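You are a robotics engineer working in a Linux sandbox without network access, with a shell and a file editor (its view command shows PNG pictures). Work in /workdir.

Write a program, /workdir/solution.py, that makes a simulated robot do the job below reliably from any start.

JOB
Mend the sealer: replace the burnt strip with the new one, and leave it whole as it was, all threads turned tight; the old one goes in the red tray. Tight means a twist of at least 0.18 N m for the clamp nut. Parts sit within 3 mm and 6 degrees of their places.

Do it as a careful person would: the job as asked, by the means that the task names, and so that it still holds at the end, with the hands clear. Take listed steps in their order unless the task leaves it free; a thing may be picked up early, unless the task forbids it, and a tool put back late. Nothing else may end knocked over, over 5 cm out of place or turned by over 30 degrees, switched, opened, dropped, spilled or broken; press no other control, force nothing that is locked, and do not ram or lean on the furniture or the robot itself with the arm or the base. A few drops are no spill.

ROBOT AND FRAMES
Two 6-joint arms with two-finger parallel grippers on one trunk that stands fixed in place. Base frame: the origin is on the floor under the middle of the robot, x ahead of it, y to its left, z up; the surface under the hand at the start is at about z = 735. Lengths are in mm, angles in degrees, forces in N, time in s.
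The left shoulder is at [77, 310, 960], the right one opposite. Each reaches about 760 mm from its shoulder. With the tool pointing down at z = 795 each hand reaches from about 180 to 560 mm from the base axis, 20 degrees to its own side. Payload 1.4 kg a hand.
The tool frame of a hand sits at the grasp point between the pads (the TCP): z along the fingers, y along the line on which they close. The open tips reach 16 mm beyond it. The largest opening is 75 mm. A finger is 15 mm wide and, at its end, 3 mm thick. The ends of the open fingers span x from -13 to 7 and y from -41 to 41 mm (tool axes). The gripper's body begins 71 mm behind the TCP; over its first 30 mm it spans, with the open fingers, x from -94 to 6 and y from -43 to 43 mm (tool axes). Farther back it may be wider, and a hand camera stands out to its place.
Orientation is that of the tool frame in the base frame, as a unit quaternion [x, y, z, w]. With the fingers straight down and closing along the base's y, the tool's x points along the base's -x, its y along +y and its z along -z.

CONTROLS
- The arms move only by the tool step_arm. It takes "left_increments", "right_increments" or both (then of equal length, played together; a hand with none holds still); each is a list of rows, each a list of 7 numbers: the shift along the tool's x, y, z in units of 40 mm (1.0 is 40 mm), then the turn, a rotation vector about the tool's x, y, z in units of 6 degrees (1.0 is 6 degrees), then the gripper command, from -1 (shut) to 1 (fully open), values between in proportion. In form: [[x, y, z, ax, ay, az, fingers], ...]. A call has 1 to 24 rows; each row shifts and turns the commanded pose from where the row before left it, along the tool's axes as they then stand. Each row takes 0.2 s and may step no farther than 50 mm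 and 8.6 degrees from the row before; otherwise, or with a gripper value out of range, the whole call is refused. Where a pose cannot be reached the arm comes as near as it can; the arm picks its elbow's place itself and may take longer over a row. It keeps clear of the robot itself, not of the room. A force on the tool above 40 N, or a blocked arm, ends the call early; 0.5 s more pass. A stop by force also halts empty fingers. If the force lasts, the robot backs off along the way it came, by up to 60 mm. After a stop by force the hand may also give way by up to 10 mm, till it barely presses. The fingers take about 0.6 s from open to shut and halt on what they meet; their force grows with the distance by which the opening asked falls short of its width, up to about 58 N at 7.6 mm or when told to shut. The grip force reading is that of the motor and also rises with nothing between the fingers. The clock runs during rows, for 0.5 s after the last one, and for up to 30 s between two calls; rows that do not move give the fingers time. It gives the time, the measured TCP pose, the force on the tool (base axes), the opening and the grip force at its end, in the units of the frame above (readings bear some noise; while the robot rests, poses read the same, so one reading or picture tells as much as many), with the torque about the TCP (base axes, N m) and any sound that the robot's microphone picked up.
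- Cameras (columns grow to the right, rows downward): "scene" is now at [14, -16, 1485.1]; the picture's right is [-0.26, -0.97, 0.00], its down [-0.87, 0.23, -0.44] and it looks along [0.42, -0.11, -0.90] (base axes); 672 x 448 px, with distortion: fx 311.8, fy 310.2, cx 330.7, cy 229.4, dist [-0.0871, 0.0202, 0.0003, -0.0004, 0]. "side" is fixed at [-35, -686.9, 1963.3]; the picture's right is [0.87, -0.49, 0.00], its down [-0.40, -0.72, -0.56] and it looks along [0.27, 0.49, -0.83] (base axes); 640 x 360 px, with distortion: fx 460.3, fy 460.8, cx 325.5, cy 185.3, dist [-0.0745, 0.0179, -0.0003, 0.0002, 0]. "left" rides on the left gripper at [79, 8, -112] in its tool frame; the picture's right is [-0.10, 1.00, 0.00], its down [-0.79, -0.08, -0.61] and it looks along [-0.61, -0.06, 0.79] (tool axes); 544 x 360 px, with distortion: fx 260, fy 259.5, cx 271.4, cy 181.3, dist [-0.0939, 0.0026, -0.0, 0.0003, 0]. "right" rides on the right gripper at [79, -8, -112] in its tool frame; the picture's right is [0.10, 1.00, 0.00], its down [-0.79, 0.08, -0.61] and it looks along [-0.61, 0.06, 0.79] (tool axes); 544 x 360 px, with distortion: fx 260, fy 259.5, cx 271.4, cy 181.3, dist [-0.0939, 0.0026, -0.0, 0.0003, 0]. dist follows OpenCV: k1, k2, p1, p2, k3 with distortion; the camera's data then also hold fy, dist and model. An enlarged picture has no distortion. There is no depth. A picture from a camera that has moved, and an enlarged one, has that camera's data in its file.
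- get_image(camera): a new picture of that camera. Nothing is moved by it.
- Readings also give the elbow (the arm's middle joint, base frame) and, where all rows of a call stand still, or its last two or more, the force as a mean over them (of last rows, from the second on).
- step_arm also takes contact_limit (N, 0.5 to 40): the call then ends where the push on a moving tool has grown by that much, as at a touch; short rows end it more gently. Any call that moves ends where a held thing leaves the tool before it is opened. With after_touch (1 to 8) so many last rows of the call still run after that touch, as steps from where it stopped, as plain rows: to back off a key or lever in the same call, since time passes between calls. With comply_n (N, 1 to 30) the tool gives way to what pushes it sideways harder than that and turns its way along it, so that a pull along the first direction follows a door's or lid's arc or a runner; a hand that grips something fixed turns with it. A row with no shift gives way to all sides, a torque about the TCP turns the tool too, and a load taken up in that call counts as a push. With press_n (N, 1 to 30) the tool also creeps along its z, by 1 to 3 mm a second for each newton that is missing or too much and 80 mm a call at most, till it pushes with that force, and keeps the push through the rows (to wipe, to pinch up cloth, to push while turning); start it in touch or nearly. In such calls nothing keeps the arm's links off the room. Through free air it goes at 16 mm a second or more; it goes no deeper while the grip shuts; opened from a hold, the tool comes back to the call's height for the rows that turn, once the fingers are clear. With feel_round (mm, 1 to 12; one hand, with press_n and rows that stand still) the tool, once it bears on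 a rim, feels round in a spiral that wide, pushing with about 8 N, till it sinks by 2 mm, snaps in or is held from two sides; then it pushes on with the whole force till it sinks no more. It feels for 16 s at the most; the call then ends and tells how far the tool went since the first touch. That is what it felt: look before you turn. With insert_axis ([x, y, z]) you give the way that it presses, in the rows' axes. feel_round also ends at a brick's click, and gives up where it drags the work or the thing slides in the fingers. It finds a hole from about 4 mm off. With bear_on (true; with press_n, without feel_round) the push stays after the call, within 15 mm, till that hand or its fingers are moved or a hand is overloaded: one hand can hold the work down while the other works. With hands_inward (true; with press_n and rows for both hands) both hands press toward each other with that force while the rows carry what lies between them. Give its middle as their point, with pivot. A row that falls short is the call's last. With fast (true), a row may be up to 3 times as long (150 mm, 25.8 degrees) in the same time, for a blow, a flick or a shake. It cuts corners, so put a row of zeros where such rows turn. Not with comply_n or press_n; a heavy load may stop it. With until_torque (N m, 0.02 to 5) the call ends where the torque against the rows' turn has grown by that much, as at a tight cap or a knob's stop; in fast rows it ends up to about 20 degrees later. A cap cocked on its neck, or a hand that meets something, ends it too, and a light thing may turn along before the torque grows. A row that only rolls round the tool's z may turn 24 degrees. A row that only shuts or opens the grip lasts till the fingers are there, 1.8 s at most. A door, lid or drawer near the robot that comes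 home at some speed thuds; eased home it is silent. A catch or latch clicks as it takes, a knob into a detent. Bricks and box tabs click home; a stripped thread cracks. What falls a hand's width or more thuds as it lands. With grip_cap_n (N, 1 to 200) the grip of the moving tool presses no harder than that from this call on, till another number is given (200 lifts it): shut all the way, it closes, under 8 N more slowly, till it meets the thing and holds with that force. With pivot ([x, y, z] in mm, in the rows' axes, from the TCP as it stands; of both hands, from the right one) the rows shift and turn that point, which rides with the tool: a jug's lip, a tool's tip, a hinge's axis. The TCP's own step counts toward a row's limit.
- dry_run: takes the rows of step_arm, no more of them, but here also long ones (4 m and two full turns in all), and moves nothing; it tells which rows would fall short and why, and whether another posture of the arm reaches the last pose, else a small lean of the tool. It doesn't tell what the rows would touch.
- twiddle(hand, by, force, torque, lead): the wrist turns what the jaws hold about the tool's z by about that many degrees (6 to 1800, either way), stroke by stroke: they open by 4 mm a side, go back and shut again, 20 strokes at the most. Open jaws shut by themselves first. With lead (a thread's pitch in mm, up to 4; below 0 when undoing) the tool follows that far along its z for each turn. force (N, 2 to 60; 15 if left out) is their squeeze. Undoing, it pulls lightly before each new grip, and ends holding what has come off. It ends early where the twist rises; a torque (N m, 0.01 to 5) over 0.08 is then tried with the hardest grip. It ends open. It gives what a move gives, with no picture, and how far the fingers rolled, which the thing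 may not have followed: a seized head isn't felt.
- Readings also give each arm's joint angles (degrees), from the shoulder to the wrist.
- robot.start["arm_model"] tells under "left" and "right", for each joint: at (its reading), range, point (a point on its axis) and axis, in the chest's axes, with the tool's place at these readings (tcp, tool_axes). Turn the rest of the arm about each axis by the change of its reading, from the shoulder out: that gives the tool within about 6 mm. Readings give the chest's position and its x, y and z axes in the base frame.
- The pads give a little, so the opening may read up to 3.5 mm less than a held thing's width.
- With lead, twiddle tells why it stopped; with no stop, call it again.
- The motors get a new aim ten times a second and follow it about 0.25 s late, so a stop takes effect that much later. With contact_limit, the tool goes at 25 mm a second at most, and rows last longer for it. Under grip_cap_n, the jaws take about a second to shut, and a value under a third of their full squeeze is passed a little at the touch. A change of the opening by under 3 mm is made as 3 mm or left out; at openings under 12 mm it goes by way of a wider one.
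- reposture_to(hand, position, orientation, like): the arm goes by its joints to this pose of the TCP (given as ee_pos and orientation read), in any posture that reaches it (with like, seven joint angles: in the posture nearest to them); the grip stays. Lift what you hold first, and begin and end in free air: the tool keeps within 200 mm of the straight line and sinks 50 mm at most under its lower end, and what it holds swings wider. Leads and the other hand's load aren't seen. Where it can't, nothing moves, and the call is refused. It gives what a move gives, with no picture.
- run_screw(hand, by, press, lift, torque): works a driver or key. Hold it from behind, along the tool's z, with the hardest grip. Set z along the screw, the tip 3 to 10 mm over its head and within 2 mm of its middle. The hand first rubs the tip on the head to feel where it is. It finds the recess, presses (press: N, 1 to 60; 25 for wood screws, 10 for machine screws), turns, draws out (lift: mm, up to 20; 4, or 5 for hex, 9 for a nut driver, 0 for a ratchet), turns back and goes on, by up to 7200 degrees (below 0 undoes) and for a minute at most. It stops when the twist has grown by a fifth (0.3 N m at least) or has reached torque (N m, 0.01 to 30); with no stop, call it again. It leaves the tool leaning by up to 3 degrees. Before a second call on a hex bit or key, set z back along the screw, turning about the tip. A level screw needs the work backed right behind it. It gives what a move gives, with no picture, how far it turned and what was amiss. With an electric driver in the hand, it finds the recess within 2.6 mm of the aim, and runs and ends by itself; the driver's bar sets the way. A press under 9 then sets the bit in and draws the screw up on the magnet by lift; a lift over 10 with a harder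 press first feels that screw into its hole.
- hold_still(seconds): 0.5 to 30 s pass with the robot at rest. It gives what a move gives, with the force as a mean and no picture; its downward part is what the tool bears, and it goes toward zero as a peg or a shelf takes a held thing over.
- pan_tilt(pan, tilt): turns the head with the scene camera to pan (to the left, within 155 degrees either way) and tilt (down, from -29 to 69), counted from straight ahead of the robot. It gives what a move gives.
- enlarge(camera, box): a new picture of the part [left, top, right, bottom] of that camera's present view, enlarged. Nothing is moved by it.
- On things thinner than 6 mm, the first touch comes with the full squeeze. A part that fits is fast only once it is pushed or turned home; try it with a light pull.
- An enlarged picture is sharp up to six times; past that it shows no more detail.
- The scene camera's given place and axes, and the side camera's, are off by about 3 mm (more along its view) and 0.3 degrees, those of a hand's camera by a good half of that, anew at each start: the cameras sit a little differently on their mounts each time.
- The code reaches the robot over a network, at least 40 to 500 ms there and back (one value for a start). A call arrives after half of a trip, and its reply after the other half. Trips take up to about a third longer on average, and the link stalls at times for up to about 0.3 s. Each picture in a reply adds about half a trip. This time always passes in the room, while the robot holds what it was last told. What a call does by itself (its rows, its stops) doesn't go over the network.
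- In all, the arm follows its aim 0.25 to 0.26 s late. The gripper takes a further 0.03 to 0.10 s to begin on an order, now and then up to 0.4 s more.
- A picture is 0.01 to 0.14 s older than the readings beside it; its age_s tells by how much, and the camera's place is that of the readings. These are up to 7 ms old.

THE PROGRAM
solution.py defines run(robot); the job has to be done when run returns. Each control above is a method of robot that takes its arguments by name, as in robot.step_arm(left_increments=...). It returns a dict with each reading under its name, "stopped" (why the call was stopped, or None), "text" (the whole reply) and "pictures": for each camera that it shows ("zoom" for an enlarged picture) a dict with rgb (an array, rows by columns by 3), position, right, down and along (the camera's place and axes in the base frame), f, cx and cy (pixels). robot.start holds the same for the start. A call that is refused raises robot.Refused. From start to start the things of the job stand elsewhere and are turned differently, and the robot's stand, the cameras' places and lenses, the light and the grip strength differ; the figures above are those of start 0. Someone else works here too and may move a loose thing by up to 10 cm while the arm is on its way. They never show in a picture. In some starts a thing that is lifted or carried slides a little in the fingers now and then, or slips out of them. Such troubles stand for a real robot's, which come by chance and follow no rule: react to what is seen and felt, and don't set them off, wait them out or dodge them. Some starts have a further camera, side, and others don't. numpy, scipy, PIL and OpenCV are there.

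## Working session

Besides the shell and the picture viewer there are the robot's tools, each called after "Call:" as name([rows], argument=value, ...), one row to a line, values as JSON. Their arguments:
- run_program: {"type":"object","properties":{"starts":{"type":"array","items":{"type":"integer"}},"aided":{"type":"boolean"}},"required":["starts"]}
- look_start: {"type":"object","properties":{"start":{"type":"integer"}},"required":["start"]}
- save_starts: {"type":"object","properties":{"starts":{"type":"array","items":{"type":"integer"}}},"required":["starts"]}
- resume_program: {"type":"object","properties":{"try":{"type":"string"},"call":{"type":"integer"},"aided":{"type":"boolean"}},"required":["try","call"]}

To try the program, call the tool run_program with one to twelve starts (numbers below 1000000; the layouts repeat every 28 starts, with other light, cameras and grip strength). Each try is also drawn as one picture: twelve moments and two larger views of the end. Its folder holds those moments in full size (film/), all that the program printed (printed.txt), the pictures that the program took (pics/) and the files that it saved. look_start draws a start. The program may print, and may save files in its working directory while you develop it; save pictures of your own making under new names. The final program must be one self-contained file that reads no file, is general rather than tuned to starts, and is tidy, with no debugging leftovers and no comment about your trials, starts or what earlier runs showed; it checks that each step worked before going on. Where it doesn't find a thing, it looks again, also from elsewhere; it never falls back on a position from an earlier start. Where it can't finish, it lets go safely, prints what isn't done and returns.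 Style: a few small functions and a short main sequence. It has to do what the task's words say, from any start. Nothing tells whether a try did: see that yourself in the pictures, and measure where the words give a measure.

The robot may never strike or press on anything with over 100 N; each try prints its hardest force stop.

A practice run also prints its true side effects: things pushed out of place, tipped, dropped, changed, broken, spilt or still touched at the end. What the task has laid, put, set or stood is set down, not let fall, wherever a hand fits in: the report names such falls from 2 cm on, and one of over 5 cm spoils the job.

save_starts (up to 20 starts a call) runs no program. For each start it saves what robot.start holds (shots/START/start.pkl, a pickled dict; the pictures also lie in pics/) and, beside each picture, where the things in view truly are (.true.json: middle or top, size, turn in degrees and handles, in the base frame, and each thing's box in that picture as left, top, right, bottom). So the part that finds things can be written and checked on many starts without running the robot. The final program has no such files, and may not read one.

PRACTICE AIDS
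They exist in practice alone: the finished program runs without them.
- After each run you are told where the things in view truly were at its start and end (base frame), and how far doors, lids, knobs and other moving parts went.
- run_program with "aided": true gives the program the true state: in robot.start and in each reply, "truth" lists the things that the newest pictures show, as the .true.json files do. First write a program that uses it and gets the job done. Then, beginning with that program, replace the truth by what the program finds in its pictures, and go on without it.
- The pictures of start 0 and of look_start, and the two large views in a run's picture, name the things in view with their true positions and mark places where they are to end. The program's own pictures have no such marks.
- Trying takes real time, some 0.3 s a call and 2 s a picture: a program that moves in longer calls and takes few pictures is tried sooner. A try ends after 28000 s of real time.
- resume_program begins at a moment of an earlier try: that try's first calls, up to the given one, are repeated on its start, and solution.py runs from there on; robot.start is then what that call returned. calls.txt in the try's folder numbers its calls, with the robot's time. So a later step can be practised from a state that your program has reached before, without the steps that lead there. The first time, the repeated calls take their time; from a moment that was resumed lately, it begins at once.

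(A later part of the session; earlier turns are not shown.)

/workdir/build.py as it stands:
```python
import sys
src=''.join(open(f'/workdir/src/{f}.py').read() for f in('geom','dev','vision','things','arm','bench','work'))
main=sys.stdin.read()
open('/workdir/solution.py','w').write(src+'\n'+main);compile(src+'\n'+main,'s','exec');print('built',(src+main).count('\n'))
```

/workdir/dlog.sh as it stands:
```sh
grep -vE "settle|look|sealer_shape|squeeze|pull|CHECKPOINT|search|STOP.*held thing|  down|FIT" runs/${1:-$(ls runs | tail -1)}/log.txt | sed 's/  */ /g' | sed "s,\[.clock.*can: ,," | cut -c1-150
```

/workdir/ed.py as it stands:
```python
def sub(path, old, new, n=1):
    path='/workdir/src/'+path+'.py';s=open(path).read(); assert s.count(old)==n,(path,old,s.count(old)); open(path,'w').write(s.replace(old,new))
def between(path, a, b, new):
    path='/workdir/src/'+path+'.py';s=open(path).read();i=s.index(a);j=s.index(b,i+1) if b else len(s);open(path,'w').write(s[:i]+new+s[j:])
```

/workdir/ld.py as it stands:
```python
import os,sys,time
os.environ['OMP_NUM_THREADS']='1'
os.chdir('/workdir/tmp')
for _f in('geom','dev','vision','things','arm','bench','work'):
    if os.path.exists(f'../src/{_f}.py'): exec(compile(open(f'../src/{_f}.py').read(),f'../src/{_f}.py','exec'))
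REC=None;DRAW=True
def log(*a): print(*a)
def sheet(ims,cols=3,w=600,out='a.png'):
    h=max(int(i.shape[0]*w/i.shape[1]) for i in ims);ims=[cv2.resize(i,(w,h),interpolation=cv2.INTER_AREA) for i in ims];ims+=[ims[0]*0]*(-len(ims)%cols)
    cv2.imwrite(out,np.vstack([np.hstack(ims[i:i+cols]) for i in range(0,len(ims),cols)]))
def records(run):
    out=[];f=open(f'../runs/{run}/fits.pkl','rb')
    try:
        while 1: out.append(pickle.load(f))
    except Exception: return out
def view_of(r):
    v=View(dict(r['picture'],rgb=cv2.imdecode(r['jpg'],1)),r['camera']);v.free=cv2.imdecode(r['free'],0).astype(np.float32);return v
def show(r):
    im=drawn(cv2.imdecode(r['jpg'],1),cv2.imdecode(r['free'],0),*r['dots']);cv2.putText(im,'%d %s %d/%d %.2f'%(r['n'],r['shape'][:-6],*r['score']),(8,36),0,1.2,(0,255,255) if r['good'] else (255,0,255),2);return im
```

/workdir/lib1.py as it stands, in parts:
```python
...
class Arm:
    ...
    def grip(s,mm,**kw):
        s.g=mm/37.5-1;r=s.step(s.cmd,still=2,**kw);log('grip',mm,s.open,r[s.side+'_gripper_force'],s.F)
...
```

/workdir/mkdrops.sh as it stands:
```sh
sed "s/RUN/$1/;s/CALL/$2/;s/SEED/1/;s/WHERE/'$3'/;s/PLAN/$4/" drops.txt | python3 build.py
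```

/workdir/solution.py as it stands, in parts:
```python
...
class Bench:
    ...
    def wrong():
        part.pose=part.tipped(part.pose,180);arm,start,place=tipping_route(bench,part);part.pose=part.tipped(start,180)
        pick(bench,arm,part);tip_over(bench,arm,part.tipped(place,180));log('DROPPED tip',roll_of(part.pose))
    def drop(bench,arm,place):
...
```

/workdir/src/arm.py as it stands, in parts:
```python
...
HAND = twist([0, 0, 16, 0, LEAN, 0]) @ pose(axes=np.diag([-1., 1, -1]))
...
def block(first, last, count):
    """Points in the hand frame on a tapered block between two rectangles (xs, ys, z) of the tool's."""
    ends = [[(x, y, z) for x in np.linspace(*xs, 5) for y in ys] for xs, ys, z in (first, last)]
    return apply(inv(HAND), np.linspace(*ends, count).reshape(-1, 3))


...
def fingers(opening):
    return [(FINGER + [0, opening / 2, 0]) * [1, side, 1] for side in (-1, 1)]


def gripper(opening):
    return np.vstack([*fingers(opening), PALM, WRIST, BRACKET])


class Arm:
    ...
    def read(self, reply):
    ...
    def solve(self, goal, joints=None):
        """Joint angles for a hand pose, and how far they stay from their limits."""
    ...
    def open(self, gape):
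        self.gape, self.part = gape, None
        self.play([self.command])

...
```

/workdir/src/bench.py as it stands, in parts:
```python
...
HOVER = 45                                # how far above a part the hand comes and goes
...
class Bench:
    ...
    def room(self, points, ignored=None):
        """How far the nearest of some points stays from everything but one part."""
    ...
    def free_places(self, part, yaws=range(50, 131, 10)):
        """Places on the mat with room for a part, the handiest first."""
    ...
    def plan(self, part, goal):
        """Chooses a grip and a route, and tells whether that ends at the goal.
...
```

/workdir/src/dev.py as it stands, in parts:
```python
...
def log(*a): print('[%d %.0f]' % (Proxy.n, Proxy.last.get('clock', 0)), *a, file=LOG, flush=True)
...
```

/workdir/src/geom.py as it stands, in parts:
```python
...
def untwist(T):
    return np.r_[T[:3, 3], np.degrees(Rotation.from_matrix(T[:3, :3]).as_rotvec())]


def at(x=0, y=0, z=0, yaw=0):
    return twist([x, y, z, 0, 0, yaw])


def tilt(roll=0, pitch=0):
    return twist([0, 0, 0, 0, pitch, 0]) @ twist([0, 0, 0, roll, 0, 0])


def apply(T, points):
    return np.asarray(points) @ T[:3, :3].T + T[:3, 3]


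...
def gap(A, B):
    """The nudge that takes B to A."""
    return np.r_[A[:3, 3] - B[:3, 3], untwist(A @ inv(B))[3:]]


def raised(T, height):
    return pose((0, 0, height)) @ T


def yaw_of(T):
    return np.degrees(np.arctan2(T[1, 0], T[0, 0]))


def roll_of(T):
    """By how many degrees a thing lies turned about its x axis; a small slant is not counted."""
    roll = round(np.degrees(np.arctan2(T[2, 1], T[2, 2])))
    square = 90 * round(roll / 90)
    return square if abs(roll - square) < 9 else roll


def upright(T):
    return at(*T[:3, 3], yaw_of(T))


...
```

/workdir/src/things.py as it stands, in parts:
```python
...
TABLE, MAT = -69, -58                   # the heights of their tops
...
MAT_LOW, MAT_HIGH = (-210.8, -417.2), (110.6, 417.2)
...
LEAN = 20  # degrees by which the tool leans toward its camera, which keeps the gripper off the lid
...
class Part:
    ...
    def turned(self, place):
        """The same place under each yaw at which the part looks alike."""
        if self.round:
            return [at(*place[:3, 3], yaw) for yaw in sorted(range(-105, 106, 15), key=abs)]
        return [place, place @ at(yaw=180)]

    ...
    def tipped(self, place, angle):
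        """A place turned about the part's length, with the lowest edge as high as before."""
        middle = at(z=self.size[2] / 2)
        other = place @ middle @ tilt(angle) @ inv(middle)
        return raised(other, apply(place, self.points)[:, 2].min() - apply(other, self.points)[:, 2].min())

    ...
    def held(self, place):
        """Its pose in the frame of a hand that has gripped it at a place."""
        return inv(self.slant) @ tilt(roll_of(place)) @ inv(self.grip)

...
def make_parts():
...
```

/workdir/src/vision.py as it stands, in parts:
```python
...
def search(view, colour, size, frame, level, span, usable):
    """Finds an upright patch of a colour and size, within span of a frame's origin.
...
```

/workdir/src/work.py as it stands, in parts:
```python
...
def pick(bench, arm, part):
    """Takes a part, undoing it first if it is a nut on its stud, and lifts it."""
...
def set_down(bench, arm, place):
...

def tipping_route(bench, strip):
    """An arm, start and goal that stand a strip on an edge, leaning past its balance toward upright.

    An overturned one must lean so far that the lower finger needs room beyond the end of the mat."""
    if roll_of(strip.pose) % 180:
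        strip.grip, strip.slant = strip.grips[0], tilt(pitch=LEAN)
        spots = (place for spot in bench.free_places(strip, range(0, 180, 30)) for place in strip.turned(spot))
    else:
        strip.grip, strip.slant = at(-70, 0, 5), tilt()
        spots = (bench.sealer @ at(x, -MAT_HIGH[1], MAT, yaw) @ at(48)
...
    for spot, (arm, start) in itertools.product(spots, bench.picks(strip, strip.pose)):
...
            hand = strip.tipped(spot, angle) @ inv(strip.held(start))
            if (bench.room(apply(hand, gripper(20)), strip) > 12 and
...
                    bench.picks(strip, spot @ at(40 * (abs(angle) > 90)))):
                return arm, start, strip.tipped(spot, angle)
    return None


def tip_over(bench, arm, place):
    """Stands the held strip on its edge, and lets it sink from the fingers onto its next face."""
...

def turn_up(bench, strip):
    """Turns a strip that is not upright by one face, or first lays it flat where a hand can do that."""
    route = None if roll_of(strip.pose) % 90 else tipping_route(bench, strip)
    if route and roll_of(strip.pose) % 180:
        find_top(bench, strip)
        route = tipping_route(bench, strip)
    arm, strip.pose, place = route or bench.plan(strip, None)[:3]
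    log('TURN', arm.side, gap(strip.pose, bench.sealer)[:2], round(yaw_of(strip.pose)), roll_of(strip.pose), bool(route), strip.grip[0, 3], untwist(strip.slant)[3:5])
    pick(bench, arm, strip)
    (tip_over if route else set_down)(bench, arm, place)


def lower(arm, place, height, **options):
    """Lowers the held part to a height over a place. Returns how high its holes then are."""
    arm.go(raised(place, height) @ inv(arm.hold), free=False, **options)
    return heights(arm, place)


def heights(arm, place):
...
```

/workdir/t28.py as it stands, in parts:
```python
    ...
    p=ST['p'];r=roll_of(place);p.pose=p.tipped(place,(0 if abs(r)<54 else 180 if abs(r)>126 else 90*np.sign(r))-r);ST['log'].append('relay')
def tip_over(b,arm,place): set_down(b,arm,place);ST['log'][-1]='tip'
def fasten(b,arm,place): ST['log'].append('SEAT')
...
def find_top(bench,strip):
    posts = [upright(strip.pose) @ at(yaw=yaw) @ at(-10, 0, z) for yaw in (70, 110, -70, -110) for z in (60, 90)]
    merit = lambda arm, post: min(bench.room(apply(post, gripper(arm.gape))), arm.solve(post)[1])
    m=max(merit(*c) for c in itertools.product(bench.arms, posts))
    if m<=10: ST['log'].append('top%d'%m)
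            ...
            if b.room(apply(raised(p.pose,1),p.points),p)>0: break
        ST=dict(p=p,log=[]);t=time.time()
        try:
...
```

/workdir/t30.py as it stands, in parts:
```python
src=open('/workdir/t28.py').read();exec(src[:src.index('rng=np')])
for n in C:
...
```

```bash
cd /workdir && bash dlog.sh
```

```text
[361 658] found new strip [ 50.18 -300.42 -57.48] -91 0 1 False ERR [ 0.17 -0.36 0.52] yaw 0.5 TRUE [ 50. -300. -58.] yaw -91.0 tilt 0
[364 667] found new strip [ 50.21 -299.99 -57.85] -90 0 1 False ERR [0.12 0.05 0.15] yaw 0.5 TRUE [ 50. -300. -58.] yaw -91.0 tilt 0
[372 679] found new strip [ 49.2 -302.22 -58. ] -91 0 1 False ERR [-0.83 -2.16 0. ] yaw 0.2 TRUE [ 50. -300. -58.] yaw -91.0 tilt 0
[379 697] CRASH "solution.py", line 1417, in wrong
 pick(bench,arm,part);tip_over(bench,arm,part.tipped(place,180));log('DROPPED tip',roll_of(part.pose))
 ~~~~^^^^^^^^^^^^^^^^
 File "solution.py", line 1064, in pick
 grasp(arm, part)
 ~~~~~^^^^^^^^^^^
 File "solution.py", line 1075, in grasp
 raise Mishap(f'the fingers missed the {part.name}')
<run_path>.Mishap: the fingers missed the new strip
```

```bash
cd /workdir && tail -22 runs/042_start102/log.txt | head -12 | sed 's/  */ /g' | cut -c1-170; ls runs/042_start102/film; cat t13.py | head -30
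```

```text
[370 679] settle 5 [ -4.66 -10.87 -6.81 -2.92 1.07 -0.41]
[371 679] FIT sealer_shape BAD 34 34 1.0
[371 679] FIT sealer_shape BAD 34 34 1.0
[372 679] FIT strip_shape BAD 175 269 0.06
[372 679] FIT strip_shape BAD 152 226 0.1
[372 679] FIT strip_shape BAD 191 226 0.26
[372 679] FIT strip_shape BAD 155 190 0.09
[372 679] FIT strip_shape BAD 152 226 0.1
[372 679] FIT strip_shape BAD 151 226 0.13
[372 679] found new strip [ 49.2 -302.22 -58. ] -91 0 1 False ERR [-0.83 -2.16 0. ] yaw 0.2 TRUE [ 50. -300. -58.] yaw -91.0 tilt 0
[378 695] settle 5 [ -6.87 -18.52 -15.18 -5.89 1.64 -1.22]
[379 697] squeeze 0.0
00_645s.png
01_645s.png
02_645s.png
03_679s.png
04_679s.png
05_679s.png
06_679s.png
07_679s.png
08_679s.png
09_697s.png
10_697s.png
11_697s.png
exec(open('/workdir/ld.py').read())
class Fake:
    def __init__(s,n): s.start=pickle.load(open(f'../shots/{n}/start.pkl','rb'))
seen=set()
for n in range(28):
    c=[t for t in json.load(open(f'../shots/{n}/pics/000_scene.true.json'))['things'] if t['name']=='strip cover'][0]['centre']
    if tuple(c) in seen: continue
    seen.add(tuple(c));b=Proxy.bench=Bench(Fake(n));b.sealer=S=at(c[0],c[1],804);t=time.time()
    for p in b.parts.values():
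        if p.seat is not None:p.pose=S@p.seat
    b.parts['new strip'].pose=S@at(-135,-270,-50,90);b.parts['left rest'].pose=S@at(-135,-220,-58,90);b.parts['right rest'].pose=S@at(-135,-320,-58,90);b.parts['tray'].pose=S@at(-30,330,-58)
    out=[]
    for name,where in STEPS:
        part=b.parts[name]
        for k in range(3):
            goal={'mat':lambda:None,'seat':lambda:S@part.seat,'tray':lambda:raised(b.parts['tray'].pose,4)}[where]()
            try: arm,st,pl,fin=b.plan(part,goal)
            except Failed as e: out.append('FAIL '+name);break
            txt='%s:%s %d>%d'%(''.join(w[0] for w in name.split()),arm.side[0].upper(),round(yaw_of(st)),round(yaw_of(pl)))+(' @%d,%d'%tuple(gap(pl,S)[:2].round()) if where=='mat' or not fin else '')+' e%d/%d'%(b.ease(arm,part,st),b.ease(arm,part,pl))
            if part.threaded and where=='mat':
                lg=log;log=lambda*a:None;txt+=' [%d %d]'%strokes(b,arm,part)[1:];log=lg
            out.append(txt);part.pose=pl
            if fin:break
    print(n,c[:2],round(time.time()-t),'s',' | '.join(out))
```

View /workdir/runs/042_start102/film.png

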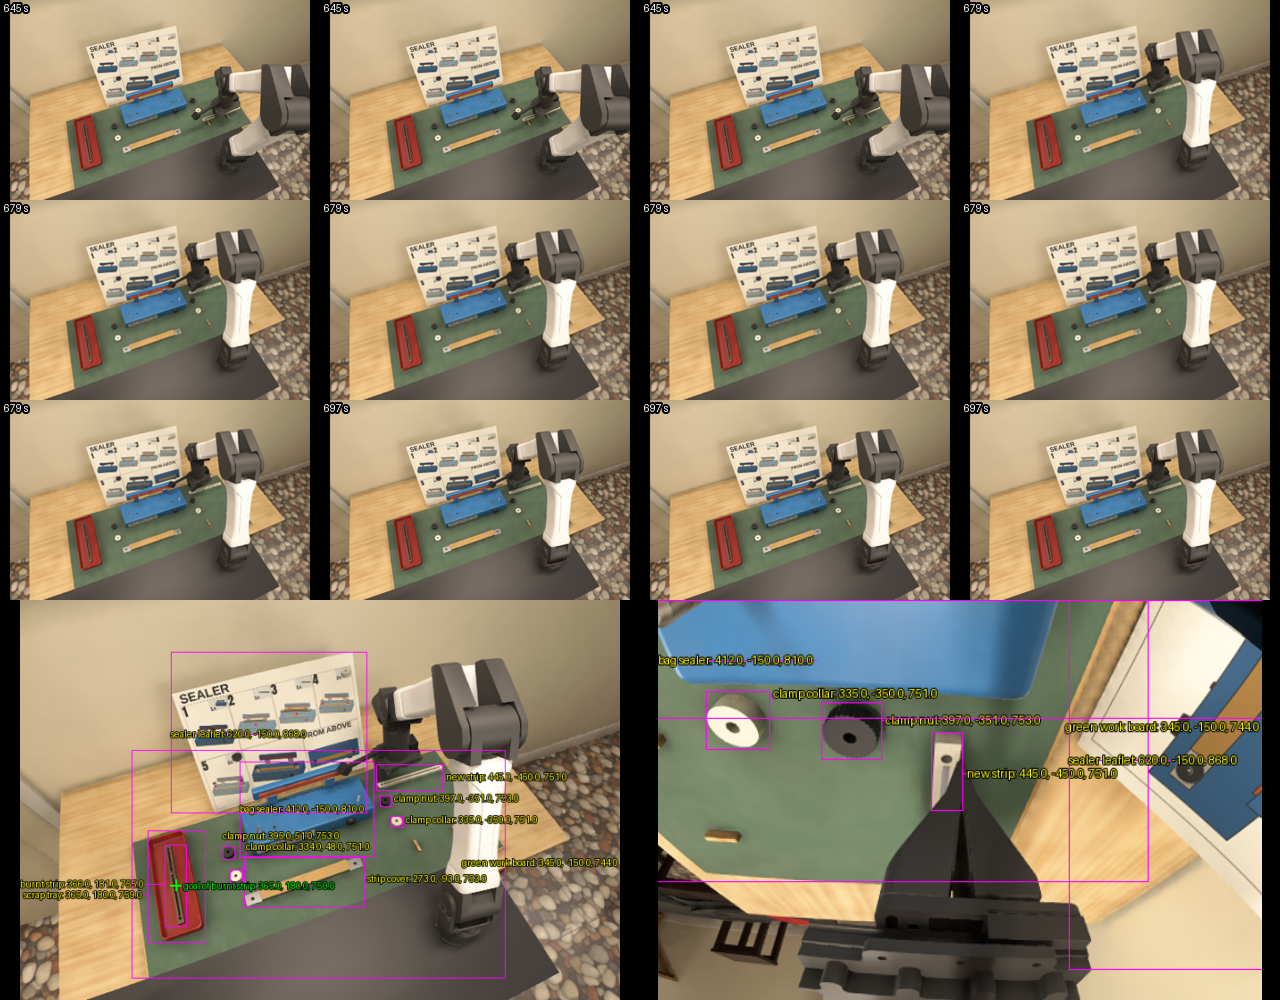

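```bash
cd /workdir && export OMP_NUM_THREADS=1 && python3 t13.py > tmp/before.txt; cat > tmp/e.py <<'EOF'
exec(open('/workdir/ed.py').read())
between('arm','def block(','def fingers(','''def block(first, last, count):
    """Points in the hand frame on a tapered block between two rectangles (xs, ys, z) of the tool's."""
    across = max(2, int(np.ptp(first[1]) / 15) + 1)
    ends = [[(x, y, z) for x in np.linspace(*xs, 5) for y in np.linspace(*ys, across)] for xs, ys, z in (first, last)]
    return apply(inv(HAND), np.linspace(*ends, count).reshape(-1, 3))


PEDESTAL, SHOULDER = ((-300, -460, 0), (170, 460, 835)), (77, 310, 960)  # the robot's own body
FINGER = block(((-6, 6.5), (0, 3.5), 16), ((-95, 7), (0, 24), -56), 12)
PALM = block(((-95, 7), (-50, 50), -60), ((-95, 7), (-50, 50), -110), 3)
WRIST = block(((-88, 0), (-44, 44), -150), ((-88, 0), (-44, 44), -250), 3)
BRACKET = block(((7, 105), (-30, 30), -85), ((7, 105), (-30, 30), -130), 3)


''')
EOF
python3 tmp/e.py; python3 t13.py > tmp/after.txt; cat tmp/after.txt | cut -c1-520; diff <(sed 's/\] [0-9]* s/]/' tmp/before.txt) <(sed 's/\] [0-9]* s/]/' tmp/after.txt) | wc -l
cat runs/029_*/log.txt runs/023_*/log.txt | grep settle | sed 's/.*settle . \[//; s/\]//' | awk '{d=sqrt($1*$1+$2*$2+.16*$3*$3); print int(d)}' | sort -n | uniq -c
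```

```text
0 [445.0, -50.0] 4 s rn:R 0>0 @0,-200 e16/16 [-80 100] | ln:L 0>0 @0,200 e15/16 [-105 70] | lc:L -90>0 @-60,200 e14/16 | rc:R 90>0 @-60,-200 e14/16 | c:R 90>90 @-120,60 e14/14 | bs:L -90>0 e13/17 | ns:R 90>90 e6/14 | c:R 90>90 e14/14 | rc:R 0>90 e16/14 | lc:L 0>-90 e16/14 | ln:L 0>0 e16/15 | rn:R 0>0 e16/16
1 [395.0, 50.0] 3 s rn:R 0>0 @0,-200 e15/16 [-70 105] | ln:L 0>0 @0,200 e16/16 [-102 77] | lc:L -90>0 @-60,200 e14/16 | rc:R 90>0 @-60,-200 e14/16 | c:L -90>-90 @-120,60 e14/15 | bs:L -90>0 e14/17 | ns:R 90>90 e15/13 | c:L -90>-90 e15/14 | rc:R 0>90 e16/14 | lc:L 0>-90 e16/14 | ln:L 0>0 e16/16 | rn:R 0>0 e16/15
2 [495.0, -50.0] 4 s rn:R 0>0 @0,-200 e16/16 [-80 100] | ln:L 0>0 @0,200 e15/16 [-105 55] | lc:L -90>0 @-60,200 e14/16 | rc:R 90>0 @-60,-200 e14/16 | c:R 90>90 @-120,60 e14/14 | bs:R 90>90 @-170,0 e14/14 | bs:L -90>0 e13/17 | ns:R 90>90 e9/14 | c:R 90>90 e14/14 | rc:R 0>90 e16/14 | lc:L 0>-90 e16/14 | ln:L 0>0 e16/15 | rn:R 0>0 e16/16
3 [445.0, 0.0] 3 s rn:R 0>0 @0,-200 e15/16 [-77 102] | ln:L 0>0 @0,200 e15/16 [-102 77] | lc:L -90>0 @-60,200 e14/16 | rc:R 90>0 @-60,-200 e14/16 | c:L -90>-90 @-120,60 e14/14 | bs:L -90>0 e13/17 | ns:R 90>90 e15/13 | c:L -90>-90 e14/14 | rc:R 0>90 e16/14 | lc:L 0>-90 e16/14 | ln:L 0>0 e16/15 | rn:R 0>0 e16/15
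4 [445.0, -150.0] 4 s rn:R 0>0 @0,-200 e17/17 [-87 92] | ln:L 0>0 @0,200 e14/15 [-105 30] | lc:L -90>0 @-60,200 e13/15 | rc:R 90>0 @-60,-200 e15/17 | c:R 90>90 @-120,60 e15/14 | bs:R 90>90 @-170,0 e15/15 | bs:L -90>0 e12/16 | ns:R -90>-100 @40,-300 e16/16 | ns:R 80>90 e7/15 | c:R 90>90 e14/15 | rc:R 0>90 e17/15 | lc:L 0>-90 e15/13 | ln:L 0>0 e15/14 | rn:R 0>0 e17/17
6 [495.0, -100.0] 4 s rn:R 0>0 @0,-200 e16/17 [-85 95] | ln:L 0>0 @0,200 e15/15 [-100 35] | lc:L -90>0 @-60,200 e13/15 | rc:R 90>0 @-60,-200 e15/17 | c:R 90>90 @-120,60 e14/14 | bs:R 90>90 @-170,0 e14/14 | bs:L -90>0 e13/16 | ns:R -90>-100 @40,-300 e16/16 | ns:R 80>90 e15/14 | c:R 90>90 e14/14 | rc:R 0>90 e17/15 | lc:L 0>-90 e15/13 | ln:L 0>0 e15/15 | rn:R 0>0 e17/16
7 [395.0, -150.0] 4 s rn:R 0>0 @0,-200 e17/17 [-87 92] | ln:L 0>0 @0,200 e14/15 [-105 50] | lc:L -90>0 @-60,200 e13/15 | rc:R 90>0 @-60,-200 e15/17 | c:R 90>90 @-120,60 e15/14 | bs:L -90>0 e11/16 | ns:R -90>-100 @50,-300 e16/16 | ns:R 80>90 e4/15 | c:R 90>90 e14/15 | rc:R 0>90 e17/15 | lc:L 0>-90 e15/13 | ln:L 0>0 e15/14 | rn:R 0>0 e17/17
8 [495.0, 0.0] 4 s rn:R 0>0 @0,-200 e15/16 [-70 105] | ln:L 0>0 @0,200 e15/16 [-105 70] | lc:L -90>0 @-60,200 e14/16 | rc:R 90>0 @-60,-200 e14/16 | c:L -90>-90 @-120,60 e14/14 | bs:L -90>0 e13/17 | ns:R 90>90 e15/13 | c:L -90>-90 e14/14 | rc:R 0>90 e16/14 | lc:L 0>-90 e16/14 | ln:L 0>0 e16/15 | rn:R 0>0 e16/15
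8
   1429 0
    781 1
     13 2
      6 3
      1 15
      1 28
      1 31
```

```bash
cd /workdir && python3 - <<'EOF'
import re,glob
a=open('tmp/before.txt').read().split('\n');b=open('tmp/after.txt').read().split('\n')
for x,y in zip(a,b):
    for p,q in zip(x.split(' | ')[1:],y.split(' | ')[1:]):
        if p!=q: print(x[:16],p,'=>',q)
import numpy as np
for f in sorted(glob.glob('runs/02[39]_*/log.txt')):
    L=open(f).read().split('\n')
    for i,l in enumerate(L):
        m=re.search(r'settle \d \[(.*)\]',l)
        if m:
            v=np.array(m.group(1).split(),float)
            if np.linalg.norm(v[:3]*[1,1,.4])>4: print(f);print('\n'.join(re.sub(' +',' ',k)[:150] for k in L[i-3:i+3]))
EOF
```

```text
4 [445.0, -150.0 ns:R -90>-100 @40,-280 e16/16 => ns:R -90>-100 @40,-300 e16/16
4 [445.0, -150.0 ns:R 80>90 e10/15 => ns:R 80>90 e7/15
6 [495.0, -100.0 ns:R -90>-90 @50,-280 e16/16 => ns:R -90>-100 @40,-300 e16/16
6 [495.0, -100.0 ns:R 90>90 e6/14 => ns:R 80>90 e15/14
7 [395.0, -150.0 ns:R -90>-100 @40,-280 e16/16 => ns:R -90>-100 @50,-300 e16/16
7 [395.0, -150.0 ns:R 80>90 e6/15 => ns:R 80>90 e4/15
runs/023_start850/log.txt
[592 821] CHECKPOINT stroke call 592
[593 823] squeeze 25.6
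[594 828] stroke 176 5.6 False [-0.11 -0.31 0.03] [-7.6 1.3 0. ] 25.6
[599 836] settle 1 [27.28 14.75 0.08 2.13 -5.48 2.08]
[600 836] look [-5.17 -1.31 0.56 -0.09 0.71 -0.32] tip [-32.96 103.94 21.83] sd [0.44 0.89 0.19]
[603 841] settle 2 [-23.51 -15.62 -5.13 -3.22 5.54 -1.33]
runs/023_start850/log.txt
[594 828] stroke 176 5.6 False [-0.11 -0.31 0.03] [-7.6 1.3 0. ] 25.6
[599 836] settle 1 [27.28 14.75 0.08 2.13 -5.48 2.08]
[600 836] look [-5.17 -1.31 0.56 -0.09 0.71 -0.32] tip [-32.96 103.94 21.83] sd [0.44 0.89 0.19]
[603 841] settle 2 [-23.51 -15.62 -5.13 -3.22 5.54 -1.33]
[603 841] nut ERR [ 1. 0. -0.15] yaw 0.0 TRUE [ -1. 120. 15.5] yaw 28.0 tilt 0
[603 841] CHECKPOINT stroke call 603
runs/023_start850/log.txt
[604 843] squeeze 0.0
[604 843] MISHAP the fingers missed the left nut
[607 847] MOVE left nut seat left [ -0.5 120. -0.24] [ -0.5 120. -0.24] True
[614 857] settle 5 [-15.08 -4.31 -2.43 -0.86 3.68 -0.99]
[615 857] look [ 3.98 5.6 0.84 -0.35 -0.49 0.75] tip [ 18.55 129.91 69.28] sd [0.63 0.23 0.28]
[616 857] found left nut [ -0.5 120.07 16.03 0.16 0.3 -0.24] True ERR [0.05 0.05 0.53] yaw 0.0 TRUE [ 0. 120. 15.5] yaw 27.0 tilt 0 slid -0.2823312027
```

```bash
cd /workdir && python3 - <<'EOF'
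s=open('drops.txt').read()
s=s.replace('''        part.pose=part.tipped(part.pose,180);arm,start,place=tipping_route(bench,part);part.pose=part.tipped(start,180)
''','''        part.pose=part.tipped(part.pose,180);route=tipping_route(bench,part);part.pose=part.tipped(part.pose,180)
        if not route:
            arm,part.pose,place,_=bench.plan(part,None);pick(bench,arm,part);set_down(bench,arm,place);return wrong()
        arm,start,place=route;part.pose=part.tipped(start,180)
''')
open('drops.txt','w').write(s)
EOF
bash mkdrops.sh 029_start102 351 seat "[('tip',1),(.8,0),(.72,0),(.95,0),(.3,0)]"
```

```text
built 1446
```

Call:
resume_program(try="029_start102", call=351, aided=true)

```text
start 102: the program ran to its end; ended at 1082 s after 247 calls; force stops 0; side effects: none; picture: runs/043_start102/film.png
truly, at the start (base frame, mm): new strip middle [260.0, -420.0, 759.0], turned -90.0 degrees; strip cover middle [395.0, -150.0, 811.0], turned -90.0 degrees; clamp collar middle [395.0, -30.0, 813.0], turned -90.0 degrees; clamp collar middle [395.0, -270.0, 813.0], turned -90.0 degrees; clamp nut middle [395.0, -30.0, 826.0], turned -90.0 degrees; clamp nut middle [395.0, -270.0, 826.0], turned -90.0 degrees; red tray top [365.0, 180.0, 750.0], turned -90.0 degrees; bag sealer middle [412.0, -150.0, 810.0], turned -90.0 degrees; green work board middle [345.0, -150.0, 744.0], turned -90.0 degrees; scrap tray middle [365.0, 180.0, 759.0], turned -90.0 degrees; sealer leaflet middle [620.0, -150.0, 868.0], turned -90.0 degrees
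truly, at the end (base frame, mm): new strip middle [445.0, -445.0, 751.0], turned -90.0 degrees; strip cover middle [273.0, -93.0, 753.0], turned -90.0 degrees; clamp collar middle [334.0, 48.0, 751.0], turned 1.0 degrees; clamp collar middle [335.0, -350.0, 751.0], turned 1.0 degrees; clamp nut middle [395.0, 51.0, 753.0], turned -65.0 degrees; clamp nut middle [397.0, -351.0, 753.0], turned -5.0 degrees; burnt strip middle [366.0, 181.0, 755.0], turned 0.0 degrees; red tray top [365.0, 180.0, 750.0], turned -90.0 degrees; bag sealer middle [412.0, -150.0, 810.0], turned -90.0 degrees; green work board middle [345.0, -150.0, 744.0], turned -90.0 degrees; sealer leaflet middle [620.0, -150.0, 868.0], turned -90.0 degrees; scrap tray middle [365.0, 180.0, 759.0], turned -90.0 degrees
```

```bash
cd /workdir && bash dlog.sh | grep -v " hold " | sed 's/False //; s/TRUE/T/'
```

```text
[361 658] found new strip [ 49.92 -300.85 -57.7 ] -91 0 1 ERR [-0.12 0.2 0.3 ] yaw 0.4 T [ 50. -301. -58.] yaw -91.0 tilt 0
[361 658] PATHS [np.float64(1.2), np.float64(1.2), np.float64(1.2), np.float64(2.4), np.float64(4.4)]
[364 668] found new strip [ 50.55 -299.17 -57.65] -90 0 1 ERR [0.51 1.91 0.34] yaw 0.7 T [ 50. -301. -58.] yaw -91.0 tilt 0
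[367 676] found new strip [ 49.71 -300.63 -57.79] -91 0 1 ERR [-0.34 0.45 0.21] yaw 0.5 T [ 50. -301. -58.] yaw -91.0 tilt 0
[382 698] found new strip [ 51.32 -298.2 -57.53] -90 0 1 ERR [ 0.2 -0.13 0.47] yaw -0.1 T [ 51. -298. -58.] yaw -90.0 tilt 0
[382 698] PATHS [np.float64(2.4), np.float64(2.4), np.float64(2.4), np.float64(4.3), np.float64(7.2)]
[385 706] found new strip [ 51.67 -296.78 -57.62] -90 0 1 ERR [0.59 1.31 0.38] yaw -0.0 T [ 51. -298. -58.] yaw -90.0 tilt 0
[388 714] found new strip [ 50.91 -298.08 -57.59] -90 0 1 ERR [-0.17 -0. 0.41] yaw -0.2 T [ 51. -298. -58.] yaw -90.0 tilt 0
[407 740] found new strip [ 50.91 -301.4 -57.71] -90 0 1 ERR [-0.1 0.65 0.29] yaw -0.3 T [ 51. -302. -58.] yaw -90.0 tilt 0
[407 740] PATHS [np.float64(1.1), np.float64(1.1), np.float64(1.1), np.float64(2.1), np.float64(4.1)]
[410 748] found new strip [ 51.16 -301.04 -57.8 ] -90 0 1 ERR [0.08 1.03 0.2 ] yaw -0.2 T [ 51. -302. -58.] yaw -90.0 tilt 0
[414 756] found new strip [ 50.86 -301.31 -57.84] -90 0 1 ERR [-0.21 0.77 0.16] yaw -0.3 T [ 51. -302. -58.] yaw -90.0 tilt 0
[429 778] found new strip [ 49.92 -300.12 -57.61] -90 0 1 ERR [-0.09 -0.05 0.39] yaw -0.3 T [ 50. -300. -58.] yaw -90.0 tilt 0
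[429 778] PATHS [np.float64(1.1), np.float64(1.1), np.float64(1.1), np.float64(3.2), np.float64(5.2)]
[432 786] found new strip [ 50.17 -300.59 -57.66] -90 0 1 ERR [ 0.11 -0.51 0.34] yaw -0.2 T [ 50. -300. -58.] yaw -90.0 tilt 0
[435 793] found new strip [ 49.91 -300.3 -57.49] -90 0 1 ERR [-0.18 -0.23 0.51] yaw -0.1 T [ 50. -300. -58.] yaw -90.0 tilt 0
[450 815] found new strip [ 49.28 -301.1 -57.93] -91 0 1 ERR [ 0.21 -0.05 0.07] yaw -0.6 T [ 49. -301. -58.] yaw -90.0 tilt 0
[450 815] PATHS [np.float64(1.3), np.float64(1.3), np.float64(1.3), np.float64(2.1), np.float64(4.1)]
[454 824] found new strip [ 50.33 -299.41 -57.56] -90 0 1 ERR [1.25 1.66 0.43] yaw -0.2 T [ 49. -301. -58.] yaw -90.0 tilt 0
[457 830] found new strip [ 49.35 -300.48 -57.73] -90 0 1 ERR [0.28 0.6 0.27] yaw -0.3 T [ 49. -301. -58.] yaw -90.0 tilt 0
[472 854] found new strip [ 48.99 -300.24 -57.59] -90 0 1 ERR [-0.09 -0.19 0.41] yaw -0.4 T [ 49. -300. -58.] yaw -90.0 tilt 0
[472 854] PATHS [np.float64(1.0), np.float64(1.0), np.float64(1.0), np.float64(2.9), np.float64(5.0)]
[475 862] found new strip [ 48.97 -300.64 -57.69] -90 0 1 ERR [-0.09 -0.56 0.31] yaw -0.5 T [ 49. -300. -58.] yaw -90.0 tilt 0
[479 870] found new strip [ 48.84 -299.96 -57.86] -90 0 1 ERR [-0.23 0.11 0.13] yaw -0.4 T [ 49. -300. -58.] yaw -90.0 tilt 0
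[495 894] found new strip [ 50.05 -301.09 -57.35] -90 0 1 ERR [ 0.04 -0.03 0.64] yaw -0.2 T [ 50. -301. -58.] yaw -90.0 tilt 0
[495 894] PATHS [np.float64(0.9), np.float64(0.9), np.float64(0.9), np.float64(2.3), np.float64(4.4)]
[498 902] found new strip [ 50.59 -299.91 -57.51] -90 0 1 ERR [0.5 1.17 0.49] yaw -0.1 T [ 50. -301. -58.] yaw -90.0 tilt 0
[501 909] found new strip [ 49.86 -300.86 -57.97] -90 0 1 ERR [-0.22 0.22 0.03] yaw -0.2 T [ 50. -301. -58.] yaw -90.0 tilt 0
[518 933] found new strip [ 49.38 -301.02 -57.61] -90 0 1 ERR [0.34 0.02 0.39] yaw -0.3 T [ 49. -301. -58.] yaw -90.0 tilt 0
[518 933] PATHS [np.float64(1.0), np.float64(1.0), np.float64(1.0), np.float64(2.3), np.float64(4.7)]
[521 941] found new strip [ 49.61 -300.32 -57.9 ] -90 0 1 ERR [0.55 0.75 0.1 ] yaw -0.2 T [ 49. -301. -58.] yaw -90.0 tilt 0
[524 948] found new strip [ 49.4 -300.83 -57.95] -90 0 1 ERR [0.33 0.24 0.05] yaw -0.2 T [ 49. -301. -58.] yaw -90.0 tilt 0
[540 972] found new strip [ 50.01 -299.39 -58.23] -90 0 1 ERR [-0.04 0.66 -0.23] yaw -0.2 T [ 50. -300. -58.] yaw -90.0 tilt 0
[540 972] PATHS [np.float64(1.7), np.float64(1.7), np.float64(1.7), np.float64(3.9), np.float64(5.9)]
[543 980] found new strip [ 50.26 -298.54 -57.88] -90 0 1 ERR [0.22 1.53 0.12] yaw -0.0 T [ 50. -300. -58.] yaw -90.0 tilt 0
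[546 988] found new strip [ 49.76 -299.51 -57.79] -90 0 1 ERR [-0.31 0.57 0.2 ] yaw -0.2 T [ 50. -300. -58.] yaw -90.0 tilt 0
[564 1014] found new strip [ 50.89 -300.2 -57.5 ] -90 0 1 ERR [-0.03 -0.15 0.49] yaw 0.0 T [ 51. -300. -58.] yaw -90.0 tilt 0
[564 1014] PATHS [np.float64(0.9), np.float64(0.9), np.float64(0.9), np.float64(3.4), np.float64(5.4)]
[567 1022] found new strip [ 51.21 -300.33 -57.69] -90 0 1 ERR [ 0.13 -0.25 0.31] yaw 0.1 T [ 51. -300. -58.] yaw -90.0 tilt 0
[570 1028] found new strip [ 51.09 -299.99 -57.49] -90 0 1 ERR [0.02 0.1 0.51] yaw 0.1 T [ 51. -300. -58.] yaw -90.0 tilt 0
[585 1051] found new strip [ 50.53 -300.49 -57.77] -90 0 1 ERR [0.5 0.56 0.23] yaw 0.3 T [ 50. -301. -58.] yaw -90.0 tilt 0
[585 1051] PATHS [np.float64(1.2), np.float64(1.2), np.float64(1.2), np.float64(2.2), np.float64(5.2)]
[588 1059] found new strip [ 51.13 -299.55 -57.7 ] -89 0 1 ERR [1.02 1.52 0.3 ] yaw 0.5 T [ 50. -301. -58.] yaw -90.0 tilt 0
[592 1068] found new strip [ 50.87 -300.26 -57.71] -90 0 1 ERR [0.79 0.82 0.29] yaw 0.4 T [ 50. -301. -58.] yaw -90.0 tilt 0
[598 1082] CRASH urn wrong()
 ~~~~~^^
 [Previous line repeated 8 more times]
 File "solution.py", line 1069, in pick
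 arm.watch()
 ~~~~~~~~~^^
 File "solution.py", line 773, in watch
 raise Mishap(f'the {part.name} slipped out of the fingers')
<run_path>.Mishap: the new strip slipped out of the fingers
```

```bash
cd /workdir && export OMP_NUM_THREADS=1 && cat > tmp/e.py <<'EOF'
exec(open('/workdir/ed.py').read())
between('work','def tipping_route','def tip_over','''def tipping_route(bench, strip, lying):
    """An arm, start and goal that stand a strip on an edge, leaning past its balance toward upright.

    An overturned one must lean so far that the lower finger needs room beyond the end of the mat."""
    if roll_of(lying) % 180:
        strip.grip, strip.slant, inward = strip.grips[0], tilt(pitch=LEAN), 0
        spots = (place for spot in bench.free_places(strip, range(0, 180, 30)) for place in strip.turned(spot))
    else:
        strip.grip, strip.slant, inward = at(-70, 0, 5), tilt(), 40
        spots = (bench.sealer @ at(x, -MAT_HIGH[1], MAT, yaw) @ at(48)
                 for x in range(80, -40, -15) for yaw in (90, 75, 60, 105))
    picks = bench.picks(strip, lying)
    for spot in spots if picks else []:
        for arm, start in picks:
            for angle in {90: [42], -90: [-42]}.get(roll_of(start), [115, -115]):
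                hand = strip.tipped(spot, angle) @ inv(strip.held(start))
                if (min(arm.solve(raised(hand, z))[1] for z in (0, HOVER)) > 8 and
                        bench.room(apply(hand, gripper(20)), strip) > 12 and bench.picks(strip, spot @ at(inward))):
                    return arm, start, strip.tipped(spot, angle)
    return None


''')
between('work','def turn_up','def lower(','''def turn_up(bench, strip):
    """Turns a strip that is not upright by one face, or first lays it flat where a hand can do that."""
    route = None if roll_of(strip.pose) % 90 else tipping_route(bench, strip, strip.pose)
    if route and roll_of(strip.pose) % 180:
        find_top(bench, strip)
        route = tipping_route(bench, strip, strip.pose)
    if not route and abs(roll_of(strip.pose)) == 180:
        handy = (spot for spot in bench.free_places(strip)
                 if all(tipping_route(bench, strip, strip.tipped(spot @ at(x), 180)) for x in (-8, 8)))
        for spot in itertools.islice(handy, 1):
            strip.park = untwist(inv(bench.sealer) @ spot)[[0, 1, 5]]
    arm, strip.pose, place = route or bench.plan(strip, None)[:3]
    log('TURN', arm.side, gap(strip.pose, bench.sealer)[:2], round(yaw_of(strip.pose)), roll_of(strip.pose), bool(route), strip.grip[0, 3], untwist(strip.slant)[3:5])
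    pick(bench, arm, strip)
    (tip_over if route else set_down)(bench, arm, place)


''')
s=open('/workdir/t28.py').read()
s=s.replace("ST=dict(p=p","p.park=make_parts()[p.name].park;ST=dict(p=p")
open('/workdir/t28.py','w').write(s)
EOF
python3 tmp/e.py; (R=1 timeout 550 python3 t28.py 3 3 0 1 2 3 > tmp/a.txt &  R=1 timeout 550 python3 t28.py 4 3 4 6 7 8 > tmp/b.txt; wait); cat tmp/a.txt tmp/b.txt | cut -c1-170
```

```text
0 new mat [-88. -13.] 79 180 8s relay(-170,-80,-90,r180) tip(87,-369,75,r90) tip(60,-280,90,r0) SEAT
0 new top [-19. -76.] 85 180 0s tip(87,-369,75,r90) tip(50,-300,90,r0) SEAT
0 new mat [ -78. -143.] 82 180 1s relay(50,-280,90,r180) tip(87,-369,75,r90) tip(60,-280,90,r0) SEAT
1 new mat [-46. -53.] 86 180 0s FAILED there is no getting at
1 new mat [-104. -192.] 85 180 0s tip(75,-369,90,r90) tip(50,-300,90,r0) SEAT
1 new top [ 26. -30.] 84 180 0s FAILED there is no getting at
2 new top [ -20. -111.] 71 180 1s tip(84,-373,59,r90) relay(45,-280,90,r90) tip(50,-300,90,r0) SEAT
2 new top [-22. -84.] 74 180 1s tip(84,-373,59,r90) relay(45,-280,90,r90) tip(50,-300,90,r0) SEAT
2 new mat [ -99. -226.] 105 180 1s tip(84,-373,59,r90) relay(45,-280,90,r90) tip(50,-300,90,r0) SEAT
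3 new mat [-58. -17.] 90 180 4s relay(-170,-80,-90,r180) tip(75,-369,90,r90) tip(60,-280,90,r0) SEAT
3 new mat [-100. -175.] 102 180 0s tip(75,-369,90,r90) tip(50,-300,90,r0) SEAT
3 new top [  -2. -145.] 83 180 0s tip(75,-369,90,r90) tip(50,-300,90,r0) SEAT
4 new mat [ -82. -180.] 93 180 1s tip(69,-373,59,r90) tip(50,-300,90,r0) relay(40,-300,-100,r0) SEAT
4 new mat [ -97. -249.] 110 180 1s tip(69,-373,59,r90) tip(50,-300,90,r0) relay(40,-300,-100,r0) SEAT
4 new mat [ -96. -153.] 86 180 1s relay(40,-280,80,r180) tip(69,-373,59,r90) tip(60,-280,90,r0) relay(40,-280,-100,r0) SEAT
6 new top [ -0. -69.] 78 180 2s relay(40,-280,80,r180) tip(54,-373,59,r90) tip(50,-300,-90,r0) SEAT
6 new mat [-47. -66.] 87 180 1s FAILED there is no getting at
6 new mat [ -90. -271.] 93 180 2s relay(40,-300,-100,r180) tip(54,-373,59,r90) tip(50,-300,-90,r0) SEAT
7 new top [-22. -57.] 93 180 2s relay(30,-300,70,r180) tip(99,-373,59,r90) tip(20,-320,59,r0) SEAT
7 new top [-19. -66.] 52 180 1s tip(99,-373,59,r90) tip(50,-300,-90,r0) relay(50,-300,-100,r0) SEAT
7 new top [ 22. -32.] 87 180 1s FAILED there is no getting at
8 new mat [ -89. -104.] 93 180 1s tip(99,-373,59,r90) relay(45,-280,90,r90) tip(50,-300,90,r0) SEAT
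8 new top [ 14. -27.] 89 180 1s tip(99,-373,59,r90) relay(45,-280,90,r90) tip(50,-300,90,r0) SEAT
8 new top [-14. -91.] 100 180 1s tip(99,-373,59,r90) relay(45,-280,90,r90) tip(50,-300,90,r0) SEAT
```

```bash
cd /workdir && python3 - <<'EOF'
s=open('drops.txt').read()
a=s.index('    def wrong');b=s.index('    def drop(')
s=s[:a]+'''    def wrong(n=0):
        route=tipping_route(bench,part,part.tipped(part.pose,180))
        if not route and n<2:
            spot=next(spot for spot in bench.free_places(part) if all(tipping_route(bench,part,part.tipped(spot@at(x),180)) for x in (-8,8)));park=part.park;part.park=untwist(inv(S)@spot)[[0,1,5]]
            arm,part.pose,place,_=bench.plan(part,None);pick(bench,arm,part);set_down(bench,arm,place);part.park=park;return wrong(n+1)
        arm,start,place=route;part.pose=part.tipped(start,180)
        pick(bench,arm,part);tip_over(bench,arm,part.tipped(place,180));log('DROPPED tip',roll_of(part.pose))
'''+s[b:]
open('drops.txt','w').write(s)
EOF
cat > dlog.sh <<'EOF'
grep -vE "settle|look|sealer_shape|squeeze|pull|CHECKPOINT|search|STOP.*held thing|  down|FIT| hold |PATHS|tipped" runs/${1:-$(ls runs | tail -1)}/log.txt | sed 's/  */ /g; s/False //; s/TRUE/T/; s/new strip/ns/; s/burnt strip/bs/' | sed "s,\[.clock.*can: ,," | sed -E 's/([0-9])\.[0-9]+/\1/g; s/\. / /g; s/\.\]/]/g; s/\[ /[/g'| cut -c1-150
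EOF
bash mkdrops.sh 029_start102 351 seat "[('tip',1),(.8,0),(.72,0),(.95,0),(.3,0)]"
```

```text
built 1453
```

Call:
resume_program(try="029_start102", call=351, aided=true)

```text
start 102: the program ran to its end; ended at 1365 s after 333 calls; force stops 0; side effects: none; picture: runs/044_start102/film.png
truly, at the start (base frame, mm): new strip middle [260.0, -420.0, 759.0], turned -90.0 degrees; strip cover middle [395.0, -150.0, 811.0], turned -90.0 degrees; clamp collar middle [395.0, -30.0, 813.0], turned -90.0 degrees; clamp collar middle [395.0, -270.0, 813.0], turned -90.0 degrees; clamp nut middle [395.0, -30.0, 826.0], turned -90.0 degrees; clamp nut middle [395.0, -270.0, 826.0], turned -90.0 degrees; red tray top [365.0, 180.0, 750.0], turned -90.0 degrees; bag sealer middle [412.0, -150.0, 810.0], turned -90.0 degrees; green work board middle [345.0, -150.0, 744.0], turned -90.0 degrees; scrap tray middle [365.0, 180.0, 759.0], turned -90.0 degrees; sealer leaflet middle [620.0, -150.0, 868.0], turned -90.0 degrees
truly, at the end (base frame, mm): new strip middle [308.0, -372.0, 751.0], turned -47.0 degrees; strip cover middle [273.0, -92.0, 753.0], turned -91.0 degrees; clamp collar middle [334.0, 48.0, 751.0], turned 1.0 degrees; clamp collar middle [335.0, -350.0, 751.0], turned 1.0 degrees; clamp nut middle [395.0, 51.0, 753.0], turned -65.0 degrees; clamp nut middle [397.0, -351.0, 753.0], turned -5.0 degrees; burnt strip middle [366.0, 181.0, 755.0], turned 0.0 degrees; red tray top [365.0, 180.0, 750.0], turned -90.0 degrees; green work board middle [345.0, -150.0, 744.0], turned -90.0 degrees; bag sealer middle [412.0, -150.0, 810.0], turned -90.0 degrees; sealer leaflet middle [620.0, -150.0, 868.0], turned -90.0 degrees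; scrap tray middle [365.0, 180.0, 759.0], turned -90.0 degrees
```

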